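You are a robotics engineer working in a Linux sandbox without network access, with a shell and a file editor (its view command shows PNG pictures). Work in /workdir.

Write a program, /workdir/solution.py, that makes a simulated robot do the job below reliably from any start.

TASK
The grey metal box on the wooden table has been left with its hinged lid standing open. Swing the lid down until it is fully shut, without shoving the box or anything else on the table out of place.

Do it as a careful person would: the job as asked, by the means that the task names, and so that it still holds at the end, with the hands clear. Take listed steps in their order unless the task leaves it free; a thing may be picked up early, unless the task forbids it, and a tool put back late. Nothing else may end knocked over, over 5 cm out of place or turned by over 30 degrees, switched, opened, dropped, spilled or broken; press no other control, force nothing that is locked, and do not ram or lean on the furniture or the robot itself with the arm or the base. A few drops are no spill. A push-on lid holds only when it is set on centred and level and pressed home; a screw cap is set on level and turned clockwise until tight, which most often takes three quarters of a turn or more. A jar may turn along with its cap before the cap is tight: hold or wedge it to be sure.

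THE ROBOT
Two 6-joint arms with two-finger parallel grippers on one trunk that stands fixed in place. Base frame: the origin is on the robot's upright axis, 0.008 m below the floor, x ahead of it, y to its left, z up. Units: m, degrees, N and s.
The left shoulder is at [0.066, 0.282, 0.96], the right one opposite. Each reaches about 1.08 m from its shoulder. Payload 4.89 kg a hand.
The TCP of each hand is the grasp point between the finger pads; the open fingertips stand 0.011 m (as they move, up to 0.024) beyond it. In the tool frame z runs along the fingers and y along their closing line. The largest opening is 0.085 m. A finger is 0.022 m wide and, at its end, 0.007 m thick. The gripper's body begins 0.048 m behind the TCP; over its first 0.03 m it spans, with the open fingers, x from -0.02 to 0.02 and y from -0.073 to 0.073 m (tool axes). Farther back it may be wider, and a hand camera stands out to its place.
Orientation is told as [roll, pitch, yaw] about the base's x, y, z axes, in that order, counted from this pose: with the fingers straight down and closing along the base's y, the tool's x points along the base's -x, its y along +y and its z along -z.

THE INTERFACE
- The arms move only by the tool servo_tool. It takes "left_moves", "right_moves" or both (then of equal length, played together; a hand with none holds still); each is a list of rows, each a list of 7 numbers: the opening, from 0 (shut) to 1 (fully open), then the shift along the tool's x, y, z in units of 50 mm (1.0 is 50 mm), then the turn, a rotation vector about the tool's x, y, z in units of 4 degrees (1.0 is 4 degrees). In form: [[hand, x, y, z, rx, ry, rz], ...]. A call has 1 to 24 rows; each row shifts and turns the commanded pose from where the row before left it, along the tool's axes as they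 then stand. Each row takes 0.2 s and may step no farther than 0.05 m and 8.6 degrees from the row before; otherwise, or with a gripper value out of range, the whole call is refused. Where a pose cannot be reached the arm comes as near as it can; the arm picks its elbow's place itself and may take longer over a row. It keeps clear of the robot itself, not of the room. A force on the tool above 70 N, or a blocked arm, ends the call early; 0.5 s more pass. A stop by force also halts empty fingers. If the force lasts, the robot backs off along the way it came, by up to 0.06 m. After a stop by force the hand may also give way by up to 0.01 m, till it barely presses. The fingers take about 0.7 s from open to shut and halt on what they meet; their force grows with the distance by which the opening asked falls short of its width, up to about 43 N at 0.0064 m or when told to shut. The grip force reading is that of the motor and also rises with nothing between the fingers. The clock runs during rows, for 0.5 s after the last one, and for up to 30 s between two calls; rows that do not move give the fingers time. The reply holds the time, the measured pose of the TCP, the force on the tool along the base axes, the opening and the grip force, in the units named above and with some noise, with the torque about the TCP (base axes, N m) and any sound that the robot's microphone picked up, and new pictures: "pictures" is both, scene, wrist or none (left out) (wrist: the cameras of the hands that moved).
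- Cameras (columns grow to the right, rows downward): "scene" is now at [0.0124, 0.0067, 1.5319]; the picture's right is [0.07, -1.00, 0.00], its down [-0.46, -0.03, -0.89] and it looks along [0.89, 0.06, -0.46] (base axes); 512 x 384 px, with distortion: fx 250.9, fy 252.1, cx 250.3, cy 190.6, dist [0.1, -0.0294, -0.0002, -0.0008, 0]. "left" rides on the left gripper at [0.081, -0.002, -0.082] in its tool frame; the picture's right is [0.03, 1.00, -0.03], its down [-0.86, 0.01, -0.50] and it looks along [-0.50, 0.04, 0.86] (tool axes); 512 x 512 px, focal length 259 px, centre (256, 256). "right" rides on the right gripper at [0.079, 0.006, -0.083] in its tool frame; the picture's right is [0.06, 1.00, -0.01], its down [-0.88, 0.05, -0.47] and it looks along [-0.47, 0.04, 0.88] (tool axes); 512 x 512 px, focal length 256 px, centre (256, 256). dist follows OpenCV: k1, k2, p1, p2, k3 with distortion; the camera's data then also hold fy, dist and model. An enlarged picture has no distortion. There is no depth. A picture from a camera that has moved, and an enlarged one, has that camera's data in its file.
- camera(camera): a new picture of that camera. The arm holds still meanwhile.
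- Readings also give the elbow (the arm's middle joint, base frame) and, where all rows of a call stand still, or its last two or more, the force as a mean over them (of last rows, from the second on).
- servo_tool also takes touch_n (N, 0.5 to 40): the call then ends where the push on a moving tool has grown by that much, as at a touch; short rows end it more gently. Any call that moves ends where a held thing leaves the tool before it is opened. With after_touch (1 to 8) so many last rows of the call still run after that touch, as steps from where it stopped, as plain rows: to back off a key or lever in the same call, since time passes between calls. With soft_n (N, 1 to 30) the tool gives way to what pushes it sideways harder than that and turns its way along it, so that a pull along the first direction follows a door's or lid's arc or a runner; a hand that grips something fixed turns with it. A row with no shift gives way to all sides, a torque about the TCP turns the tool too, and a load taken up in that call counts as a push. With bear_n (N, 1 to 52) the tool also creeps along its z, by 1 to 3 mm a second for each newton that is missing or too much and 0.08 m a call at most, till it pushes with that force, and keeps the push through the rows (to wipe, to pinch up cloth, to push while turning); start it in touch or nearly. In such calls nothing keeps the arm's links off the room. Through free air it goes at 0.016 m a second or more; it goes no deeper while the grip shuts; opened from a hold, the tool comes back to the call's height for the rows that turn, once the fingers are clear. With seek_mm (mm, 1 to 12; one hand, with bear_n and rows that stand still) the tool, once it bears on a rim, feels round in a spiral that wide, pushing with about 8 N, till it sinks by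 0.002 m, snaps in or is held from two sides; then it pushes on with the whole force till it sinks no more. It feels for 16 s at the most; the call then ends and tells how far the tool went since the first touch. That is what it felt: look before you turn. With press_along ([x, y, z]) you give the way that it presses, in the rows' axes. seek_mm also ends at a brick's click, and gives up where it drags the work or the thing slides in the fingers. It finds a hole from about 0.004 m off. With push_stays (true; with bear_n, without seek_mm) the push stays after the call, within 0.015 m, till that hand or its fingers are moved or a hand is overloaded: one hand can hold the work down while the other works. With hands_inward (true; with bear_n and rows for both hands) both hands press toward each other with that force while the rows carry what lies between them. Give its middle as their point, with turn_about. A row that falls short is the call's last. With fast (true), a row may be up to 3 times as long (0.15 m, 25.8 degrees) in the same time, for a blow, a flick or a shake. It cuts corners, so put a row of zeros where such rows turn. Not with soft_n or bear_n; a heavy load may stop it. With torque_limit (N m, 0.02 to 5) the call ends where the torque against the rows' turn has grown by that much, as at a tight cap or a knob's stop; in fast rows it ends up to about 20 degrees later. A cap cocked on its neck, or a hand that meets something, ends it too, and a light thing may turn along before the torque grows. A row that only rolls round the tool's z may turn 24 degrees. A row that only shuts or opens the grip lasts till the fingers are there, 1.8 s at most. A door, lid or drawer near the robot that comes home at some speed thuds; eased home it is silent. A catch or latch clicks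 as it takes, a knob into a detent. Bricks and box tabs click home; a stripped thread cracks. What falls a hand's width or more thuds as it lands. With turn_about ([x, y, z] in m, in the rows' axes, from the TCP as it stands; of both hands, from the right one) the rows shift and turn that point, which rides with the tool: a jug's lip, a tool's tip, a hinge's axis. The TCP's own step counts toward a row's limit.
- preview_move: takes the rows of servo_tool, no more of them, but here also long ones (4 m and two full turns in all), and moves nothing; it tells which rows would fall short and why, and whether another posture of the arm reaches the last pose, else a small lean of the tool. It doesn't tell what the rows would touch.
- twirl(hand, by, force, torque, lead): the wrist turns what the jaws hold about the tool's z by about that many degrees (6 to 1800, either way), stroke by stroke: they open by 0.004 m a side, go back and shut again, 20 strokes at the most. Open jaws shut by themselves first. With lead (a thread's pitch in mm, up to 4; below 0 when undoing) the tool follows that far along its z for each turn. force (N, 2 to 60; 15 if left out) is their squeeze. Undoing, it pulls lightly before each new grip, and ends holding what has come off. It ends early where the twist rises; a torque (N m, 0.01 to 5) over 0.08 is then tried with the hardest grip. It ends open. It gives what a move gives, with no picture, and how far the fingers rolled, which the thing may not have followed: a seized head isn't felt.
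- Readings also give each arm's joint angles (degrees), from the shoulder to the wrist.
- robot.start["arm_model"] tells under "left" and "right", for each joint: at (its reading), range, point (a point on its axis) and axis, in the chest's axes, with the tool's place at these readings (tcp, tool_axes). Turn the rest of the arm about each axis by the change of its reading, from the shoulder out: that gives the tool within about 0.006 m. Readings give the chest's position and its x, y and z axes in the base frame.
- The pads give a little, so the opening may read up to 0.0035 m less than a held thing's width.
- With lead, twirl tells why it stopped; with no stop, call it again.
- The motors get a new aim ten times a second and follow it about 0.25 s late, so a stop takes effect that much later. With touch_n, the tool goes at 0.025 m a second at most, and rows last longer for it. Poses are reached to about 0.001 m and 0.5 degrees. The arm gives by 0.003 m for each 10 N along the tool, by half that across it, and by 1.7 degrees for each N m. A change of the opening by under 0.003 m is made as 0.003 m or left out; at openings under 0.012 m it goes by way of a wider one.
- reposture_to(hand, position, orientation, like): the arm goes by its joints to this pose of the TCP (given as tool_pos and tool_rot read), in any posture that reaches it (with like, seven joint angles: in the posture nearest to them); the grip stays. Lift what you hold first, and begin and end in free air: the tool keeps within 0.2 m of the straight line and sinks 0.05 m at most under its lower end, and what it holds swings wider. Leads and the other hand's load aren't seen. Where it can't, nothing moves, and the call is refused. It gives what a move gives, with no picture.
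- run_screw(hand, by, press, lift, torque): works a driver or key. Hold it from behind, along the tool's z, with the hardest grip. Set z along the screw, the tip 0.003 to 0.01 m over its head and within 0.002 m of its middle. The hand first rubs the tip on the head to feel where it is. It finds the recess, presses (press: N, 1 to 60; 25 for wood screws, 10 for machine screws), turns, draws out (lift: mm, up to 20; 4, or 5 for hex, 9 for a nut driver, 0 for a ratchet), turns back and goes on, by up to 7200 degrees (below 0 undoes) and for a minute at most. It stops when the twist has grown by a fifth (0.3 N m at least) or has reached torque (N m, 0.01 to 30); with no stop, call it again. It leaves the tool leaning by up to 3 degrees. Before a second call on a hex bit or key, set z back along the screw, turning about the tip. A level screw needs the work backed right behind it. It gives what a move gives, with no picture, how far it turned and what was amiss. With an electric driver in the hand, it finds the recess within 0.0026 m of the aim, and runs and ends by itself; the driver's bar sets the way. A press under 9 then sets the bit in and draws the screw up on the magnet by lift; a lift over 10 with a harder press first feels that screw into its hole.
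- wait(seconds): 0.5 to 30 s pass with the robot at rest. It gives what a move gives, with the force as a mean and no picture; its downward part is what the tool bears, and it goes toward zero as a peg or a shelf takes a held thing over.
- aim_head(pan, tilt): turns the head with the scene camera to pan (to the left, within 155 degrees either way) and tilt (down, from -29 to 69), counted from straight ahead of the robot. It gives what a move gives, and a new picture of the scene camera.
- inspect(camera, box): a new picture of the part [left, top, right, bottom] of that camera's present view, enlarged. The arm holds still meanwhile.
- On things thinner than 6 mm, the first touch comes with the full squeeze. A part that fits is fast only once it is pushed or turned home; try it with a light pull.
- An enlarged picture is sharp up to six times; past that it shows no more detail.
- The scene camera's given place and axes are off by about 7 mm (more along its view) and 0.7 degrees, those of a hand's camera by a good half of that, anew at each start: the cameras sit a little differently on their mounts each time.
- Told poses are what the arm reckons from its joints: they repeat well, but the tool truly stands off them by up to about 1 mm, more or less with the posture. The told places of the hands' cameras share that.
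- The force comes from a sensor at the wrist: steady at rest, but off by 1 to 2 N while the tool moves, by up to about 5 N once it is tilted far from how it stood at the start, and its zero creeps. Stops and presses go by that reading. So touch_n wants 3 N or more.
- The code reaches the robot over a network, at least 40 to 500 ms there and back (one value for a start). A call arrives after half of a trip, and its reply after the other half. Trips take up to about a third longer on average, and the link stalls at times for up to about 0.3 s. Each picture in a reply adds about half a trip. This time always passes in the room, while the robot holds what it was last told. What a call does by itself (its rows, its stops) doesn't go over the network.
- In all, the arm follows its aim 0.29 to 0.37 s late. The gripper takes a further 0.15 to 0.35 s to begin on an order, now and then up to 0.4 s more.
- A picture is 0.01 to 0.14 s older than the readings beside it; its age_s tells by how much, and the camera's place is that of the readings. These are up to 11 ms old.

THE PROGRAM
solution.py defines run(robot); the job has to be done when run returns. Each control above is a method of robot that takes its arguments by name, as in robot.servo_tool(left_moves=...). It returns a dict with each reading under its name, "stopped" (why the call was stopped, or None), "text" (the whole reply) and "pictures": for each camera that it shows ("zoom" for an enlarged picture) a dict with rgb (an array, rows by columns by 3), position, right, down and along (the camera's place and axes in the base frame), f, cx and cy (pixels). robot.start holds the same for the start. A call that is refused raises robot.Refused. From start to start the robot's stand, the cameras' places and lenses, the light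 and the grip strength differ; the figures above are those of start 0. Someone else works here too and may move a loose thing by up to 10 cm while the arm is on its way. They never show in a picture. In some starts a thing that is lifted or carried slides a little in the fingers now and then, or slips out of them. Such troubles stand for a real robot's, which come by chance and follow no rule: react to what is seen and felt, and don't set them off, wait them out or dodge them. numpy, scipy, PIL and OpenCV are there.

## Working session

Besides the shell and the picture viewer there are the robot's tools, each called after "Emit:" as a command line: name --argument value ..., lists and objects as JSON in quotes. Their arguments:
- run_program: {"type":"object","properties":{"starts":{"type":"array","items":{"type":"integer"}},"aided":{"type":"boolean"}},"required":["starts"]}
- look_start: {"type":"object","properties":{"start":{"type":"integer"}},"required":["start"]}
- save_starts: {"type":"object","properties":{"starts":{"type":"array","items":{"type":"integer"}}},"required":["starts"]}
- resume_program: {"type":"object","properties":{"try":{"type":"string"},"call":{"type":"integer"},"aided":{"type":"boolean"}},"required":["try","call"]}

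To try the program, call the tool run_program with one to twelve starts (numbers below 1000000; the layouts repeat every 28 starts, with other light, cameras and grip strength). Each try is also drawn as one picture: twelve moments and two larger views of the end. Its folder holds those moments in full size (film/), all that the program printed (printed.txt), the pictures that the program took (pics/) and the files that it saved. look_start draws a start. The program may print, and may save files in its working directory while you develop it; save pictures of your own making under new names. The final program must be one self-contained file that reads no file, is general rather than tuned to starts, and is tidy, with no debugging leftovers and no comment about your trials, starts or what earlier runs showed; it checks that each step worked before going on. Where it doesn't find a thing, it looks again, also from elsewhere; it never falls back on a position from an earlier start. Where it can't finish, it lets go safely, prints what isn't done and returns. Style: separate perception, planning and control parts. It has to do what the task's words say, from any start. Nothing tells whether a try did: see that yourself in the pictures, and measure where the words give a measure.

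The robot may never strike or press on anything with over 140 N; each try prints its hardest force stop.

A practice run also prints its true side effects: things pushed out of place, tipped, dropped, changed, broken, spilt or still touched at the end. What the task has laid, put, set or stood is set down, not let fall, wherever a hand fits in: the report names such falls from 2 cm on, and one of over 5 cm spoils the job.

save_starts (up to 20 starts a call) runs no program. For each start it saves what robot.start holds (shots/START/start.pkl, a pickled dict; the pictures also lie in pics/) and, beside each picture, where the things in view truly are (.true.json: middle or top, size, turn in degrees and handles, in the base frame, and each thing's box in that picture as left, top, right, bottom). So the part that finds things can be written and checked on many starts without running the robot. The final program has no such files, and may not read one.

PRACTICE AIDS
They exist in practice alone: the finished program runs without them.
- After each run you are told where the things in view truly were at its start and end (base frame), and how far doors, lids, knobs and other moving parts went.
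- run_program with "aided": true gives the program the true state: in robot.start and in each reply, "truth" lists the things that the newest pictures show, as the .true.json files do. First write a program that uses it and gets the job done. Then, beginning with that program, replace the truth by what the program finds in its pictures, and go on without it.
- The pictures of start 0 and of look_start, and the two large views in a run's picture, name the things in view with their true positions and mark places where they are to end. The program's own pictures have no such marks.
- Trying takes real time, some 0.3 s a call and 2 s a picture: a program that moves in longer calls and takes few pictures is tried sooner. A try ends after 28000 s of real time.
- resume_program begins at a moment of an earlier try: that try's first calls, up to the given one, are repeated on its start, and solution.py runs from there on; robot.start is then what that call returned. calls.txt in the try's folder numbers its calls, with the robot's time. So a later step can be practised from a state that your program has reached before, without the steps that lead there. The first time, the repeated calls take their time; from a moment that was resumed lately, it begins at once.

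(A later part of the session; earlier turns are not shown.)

View /workdir/runs/020_start267776/film.png

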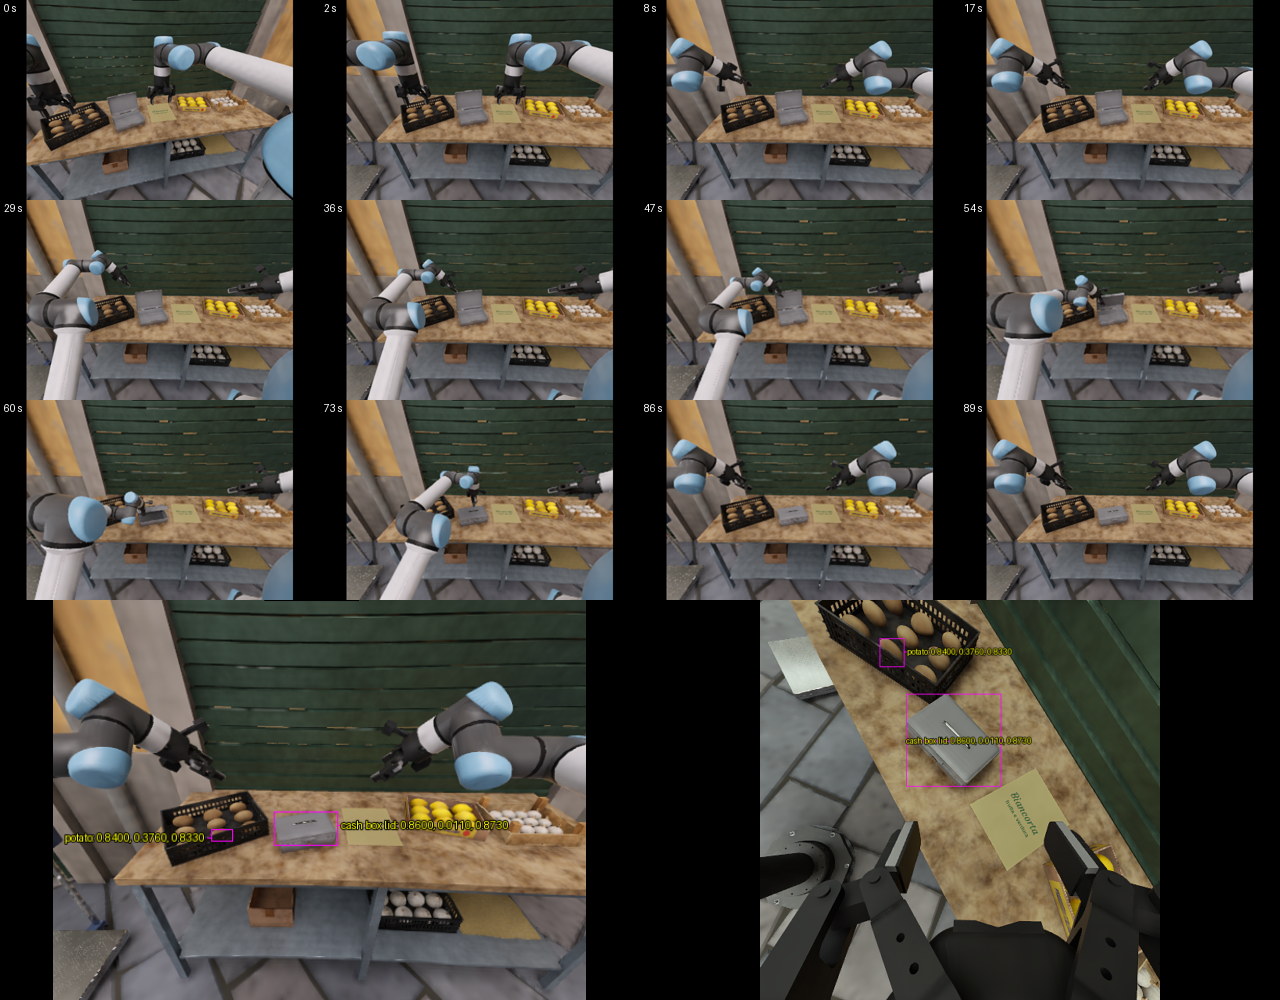

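```bash
cd /workdir && for d in runs/020_* runs/021_*; do echo "== $d: $(cat $d/printed.txt | tr '\n' '|' | cut -c1-300)"; done; echo; echo "sounds:"; for d in runs/019_* runs/020_* runs/021_*; do echo "$d thud=$(grep -ci thud $d/calls.txt) click=$(grep -ci click $d/calls.txt)"; done; ls runs/021_start772687 runs/021_start772687/film; head -5 runs/021_start772687/calls.txt; grep -nE "DEV|open\(|truth|pickle|imwrite|\.save" solution.py; md5sum solution.py
```

```text
== runs/020_start251930: The lid is shut and the hands are clear; the box stands where it stood.|
== runs/020_start267776: The lid is shut and the hands are clear; the box stands where it stood.|
== runs/020_start27123: The lid is shut and the hands are clear; the box stands where it stood.|
== runs/020_start401087: The lid is shut and the hands are clear; the box stands where it stood.|
== runs/020_start538653: The lid is shut and the hands are clear; the box stands where it stood.|
== runs/020_start630996: The lid is shut and the hands are clear; the box stands where it stood.|
== runs/020_start811173: The lid is shut and the hands are clear; the box stands where it stood.|
== runs/020_start84130: The lid is shut and the hands are clear; the box stands where it stood.|
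== runs/021_start323229: The lid is shut and the hands are clear; the box stands where it stood.|
== runs/021_start443686: The lid is shut and the hands are clear; the box stands where it stood.|
== runs/021_start527431: The lid is shut and the hands are clear; the box stands where it stood.|
== runs/021_start738465: The lid is shut and the hands are clear; the box stands where it stood.|
== runs/021_start772687: The lid is shut and the hands are clear; the box stands where it stood.|
== runs/021_start801216: The lid is shut and the hands are clear; the box stands where it stood.|
== runs/021_start821150: The lid is shut and the hands are clear; the box stands where it stood.|
== runs/021_start848308: The lid is shut and the hands are clear; the box stands where it stood.|

sounds:
runs/019_start112 thud=0 click=0
runs/019_start113 thud=0 click=0
runs/019_start114 thud=0 click=0
runs/019_start115 thud=0 click=0
runs/019_start116 thud=0 click=0
runs/019_start117 thud=0 click=0
runs/019_start118 thud=0 click=0
runs/019_start119 thud=0 click=0
runs/019_start120 thud=0 click=0
runs/019_start121 thud=0 click=0
runs/019_start122 thud=0 click=0
runs/019_start123 thud=0 click=0
runs/020_start251930 thud=0 click=0
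runs/020_start267776 thud=0 click=0
runs/020_start27123 thud=0 click=0
runs/020_start401087 thud=0 click=0
runs/020_start538653 thud=0 click=0
runs/020_start630996 thud=0 click=0
runs/020_start811173 thud=0 click=0
runs/020_start84130 thud=0 click=0
runs/021_start323229 thud=0 click=0
runs/021_start443686 thud=0 click=0
runs/021_start527431 thud=0 click=0
runs/021_start738465 thud=0 click=0
runs/021_start772687 thud=0 click=0
runs/021_start801216 thud=0 click=0
runs/021_start821150 thud=0 click=0
runs/021_start848308 thud=0 click=0
runs/021_start772687:
calls.txt
film
film.png
pics
printed.txt
solution.py

runs/021_start772687/film:
00_0s.png
01_2s.png
02_8s.png
03_18s.png
04_31s.png
05_37s.png
06_47s.png
07_54s.png
08_62s.png
09_77s.png
10_92s.png
11_95s.png
1 1.4 s aim_head
2 2.2 s camera
3 2.6 s inspect
4 7.6 s servo_tool
5 7.9 s camera
47fb62f05044b42a8d318423981981c8  solution.py
```

```bash
cd /workdir && python3 - <<'E'
import glob
from PIL import Image, ImageDraw
fs=sorted(glob.glob('runs/02[01]_*/film.png'))
W=Image.new('RGB',(4*400,4*400))
for i,f in enumerate(fs):
    im=Image.open(f).convert('RGB').crop((760,600,1160,1000))
    ImageDraw.Draw(im).text((4,385),f.split('/')[1],fill=(255,255,255))
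    W.paste(im,((i%4)*400,(i//4)*400))
W.save('dev/final_ends.png')
E
```

```text
(no output)
```

View /workdir/dev/final_ends.png

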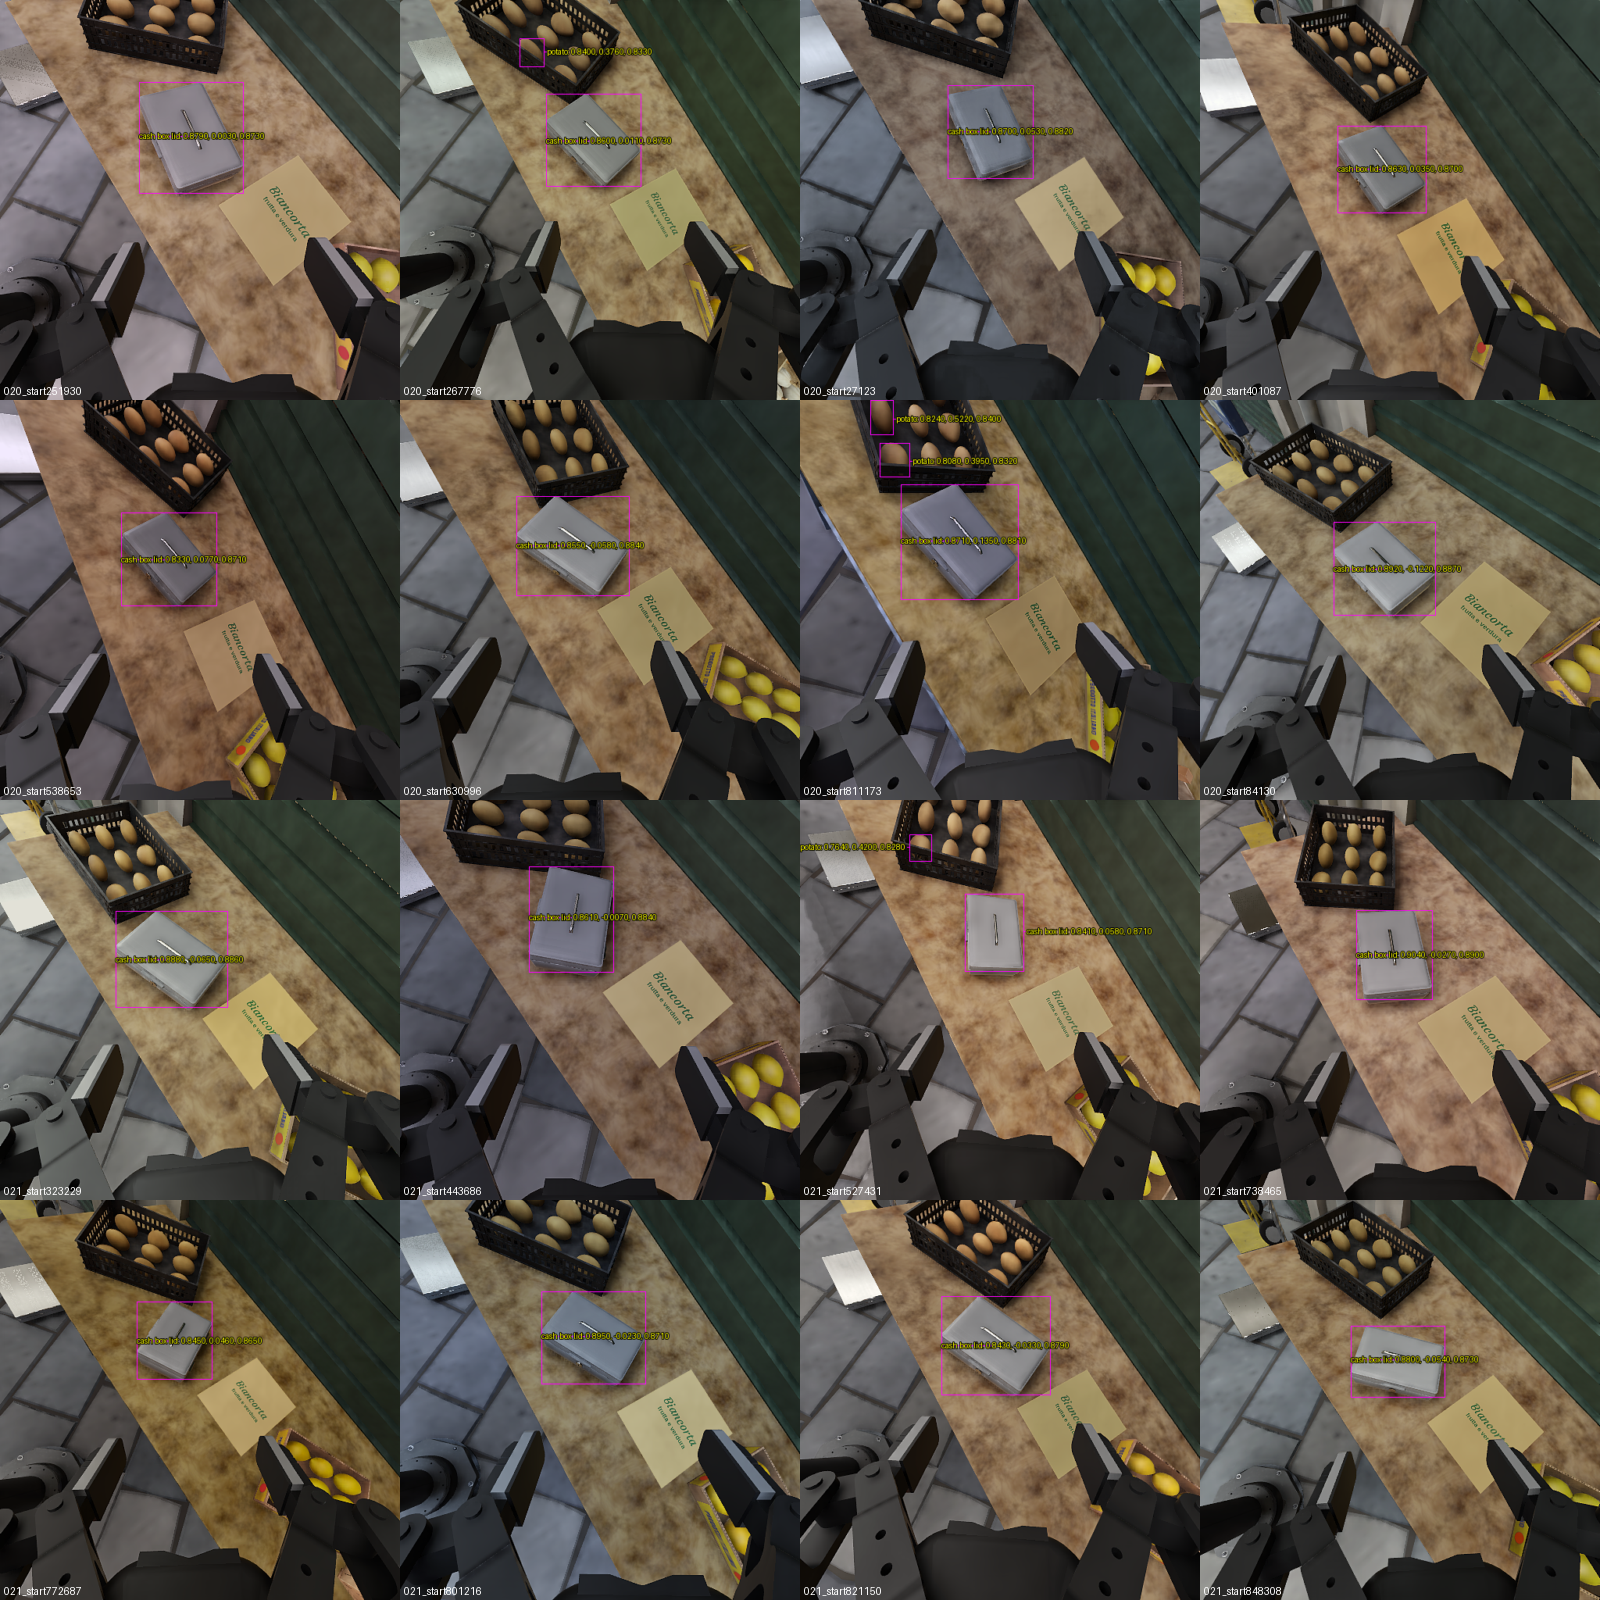

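```bash
cd /workdir && for r in 013 014 015 016 017 018; do n=$(ls -d runs/${r}_* | wc -l); t=$(grep -li thud runs/${r}_*/printed.txt | wc -l); c=$(grep -li click runs/${r}_*/printed.txt | wc -l); echo "run $r: tries=$n with_thud=$t with_click=$c"; done; grep -ihE "thud|click" runs/018_*/printed.txt | cut -c1-220 | head -12; cat dev/wrap.py
```

```text
run 013: tries=12 with_thud=0 with_click=11
run 014: tries=1 with_thud=0 with_click=0
run 015: tries=8 with_thud=0 with_click=8
run 016: tries=1 with_thud=0 with_click=0
run 017: tries=1 with_thud=0 with_click=0
run 018: tries=6 with_thud=0 with_click=6
  75.8 [0.7505, -0.0161, 0.9103] [-0.3, 1.1, -0.9]  click
  60.2 [0.7692, -0.0477, 0.9011] [1.6, 2.1, 1.0]  click
  57.7 [0.7891, -0.0529, 0.9157] [0.5, 1.6, 0.2]  click
  77.0 [0.7899, 0.0041, 0.9001] [-1.0, 1.0, -0.6]  click
  74.7 [0.7775, -0.058, 0.8978] [0.4, 1.0, -1.5]  click
  57.7 [0.8207, -0.1614, 0.9113] [0.8, -0.5, 1.1]  click


import pickle as _pk
class _Dev:
    def attach(s,robot):
        s.r=robot; s.start=robot.start; s.Refused=robot.Refused; s.truth=robot.start.get('truth'); s.log=[]; s.last=None; return s
    def lid(s):
        return next((x for x in s.truth or [] if 'lid' in x['name']),None)
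    def fit(s,f):
        t=s.lid(); b=f.box
        print('FIT',np.round(astuple(b),3).tolist(),np.round(f.support,2),'err',np.round((b.hinge-t['pivot'])@b.axes(0).T*1000,1) if t else None)
    def __getattr__(s,name):
        def call(**k):
            r=getattr(s.r,name)(**k)
            if r.get('truth') and r['pictures']: s.truth=r['truth']
            if name in('inspect','aim_head') or (name=='camera' and k['camera']!='scene'):
                for c,p in r['pictures'].items():
                    s.log.append((name,k.get('camera',c),{**p,'rgb':cv2.imencode('.png',p['rgb'])[1]},s.lid()))
            if name=='servo_tool' and ((VERBOSE and len(k)>1 and not('left_moves' in k and 'right_moves' in k)) or r['stopped'] or r.get('heard')):
                h='left' if 'left_moves' in k else 'right'
                print(' ',r['clock'],r[h+'_tool_pos'],r[h+'_wrist_force'],(r['stopped'] or '')[:110],r.get('heard',''))
            elif r.get('heard'): print('  heard in',name,r['heard'])
            t=s.lid()
            if t and VERBOSE and (t['now'],t['pivot'])!=s.last: s.last=(t['now'],t['pivot']); print('  TRUE',*s.last)
            return r
        return call
VERBOSE=0
DEV=_Dev(); _run=run
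def run(robot):
    try: _run(DEV.attach(robot))
    finally:
        _pk.dump(DEV.log,open('log.pkl','wb'))
        T=[l[3] for l in DEV.log if l[3]]
        if T: print('MOVED',np.round(1000*(np.array(T[-1]['pivot'])-T[0]['pivot'])),np.round(np.array(T[-1]['axis'])-T[0]['axis'],2))
```

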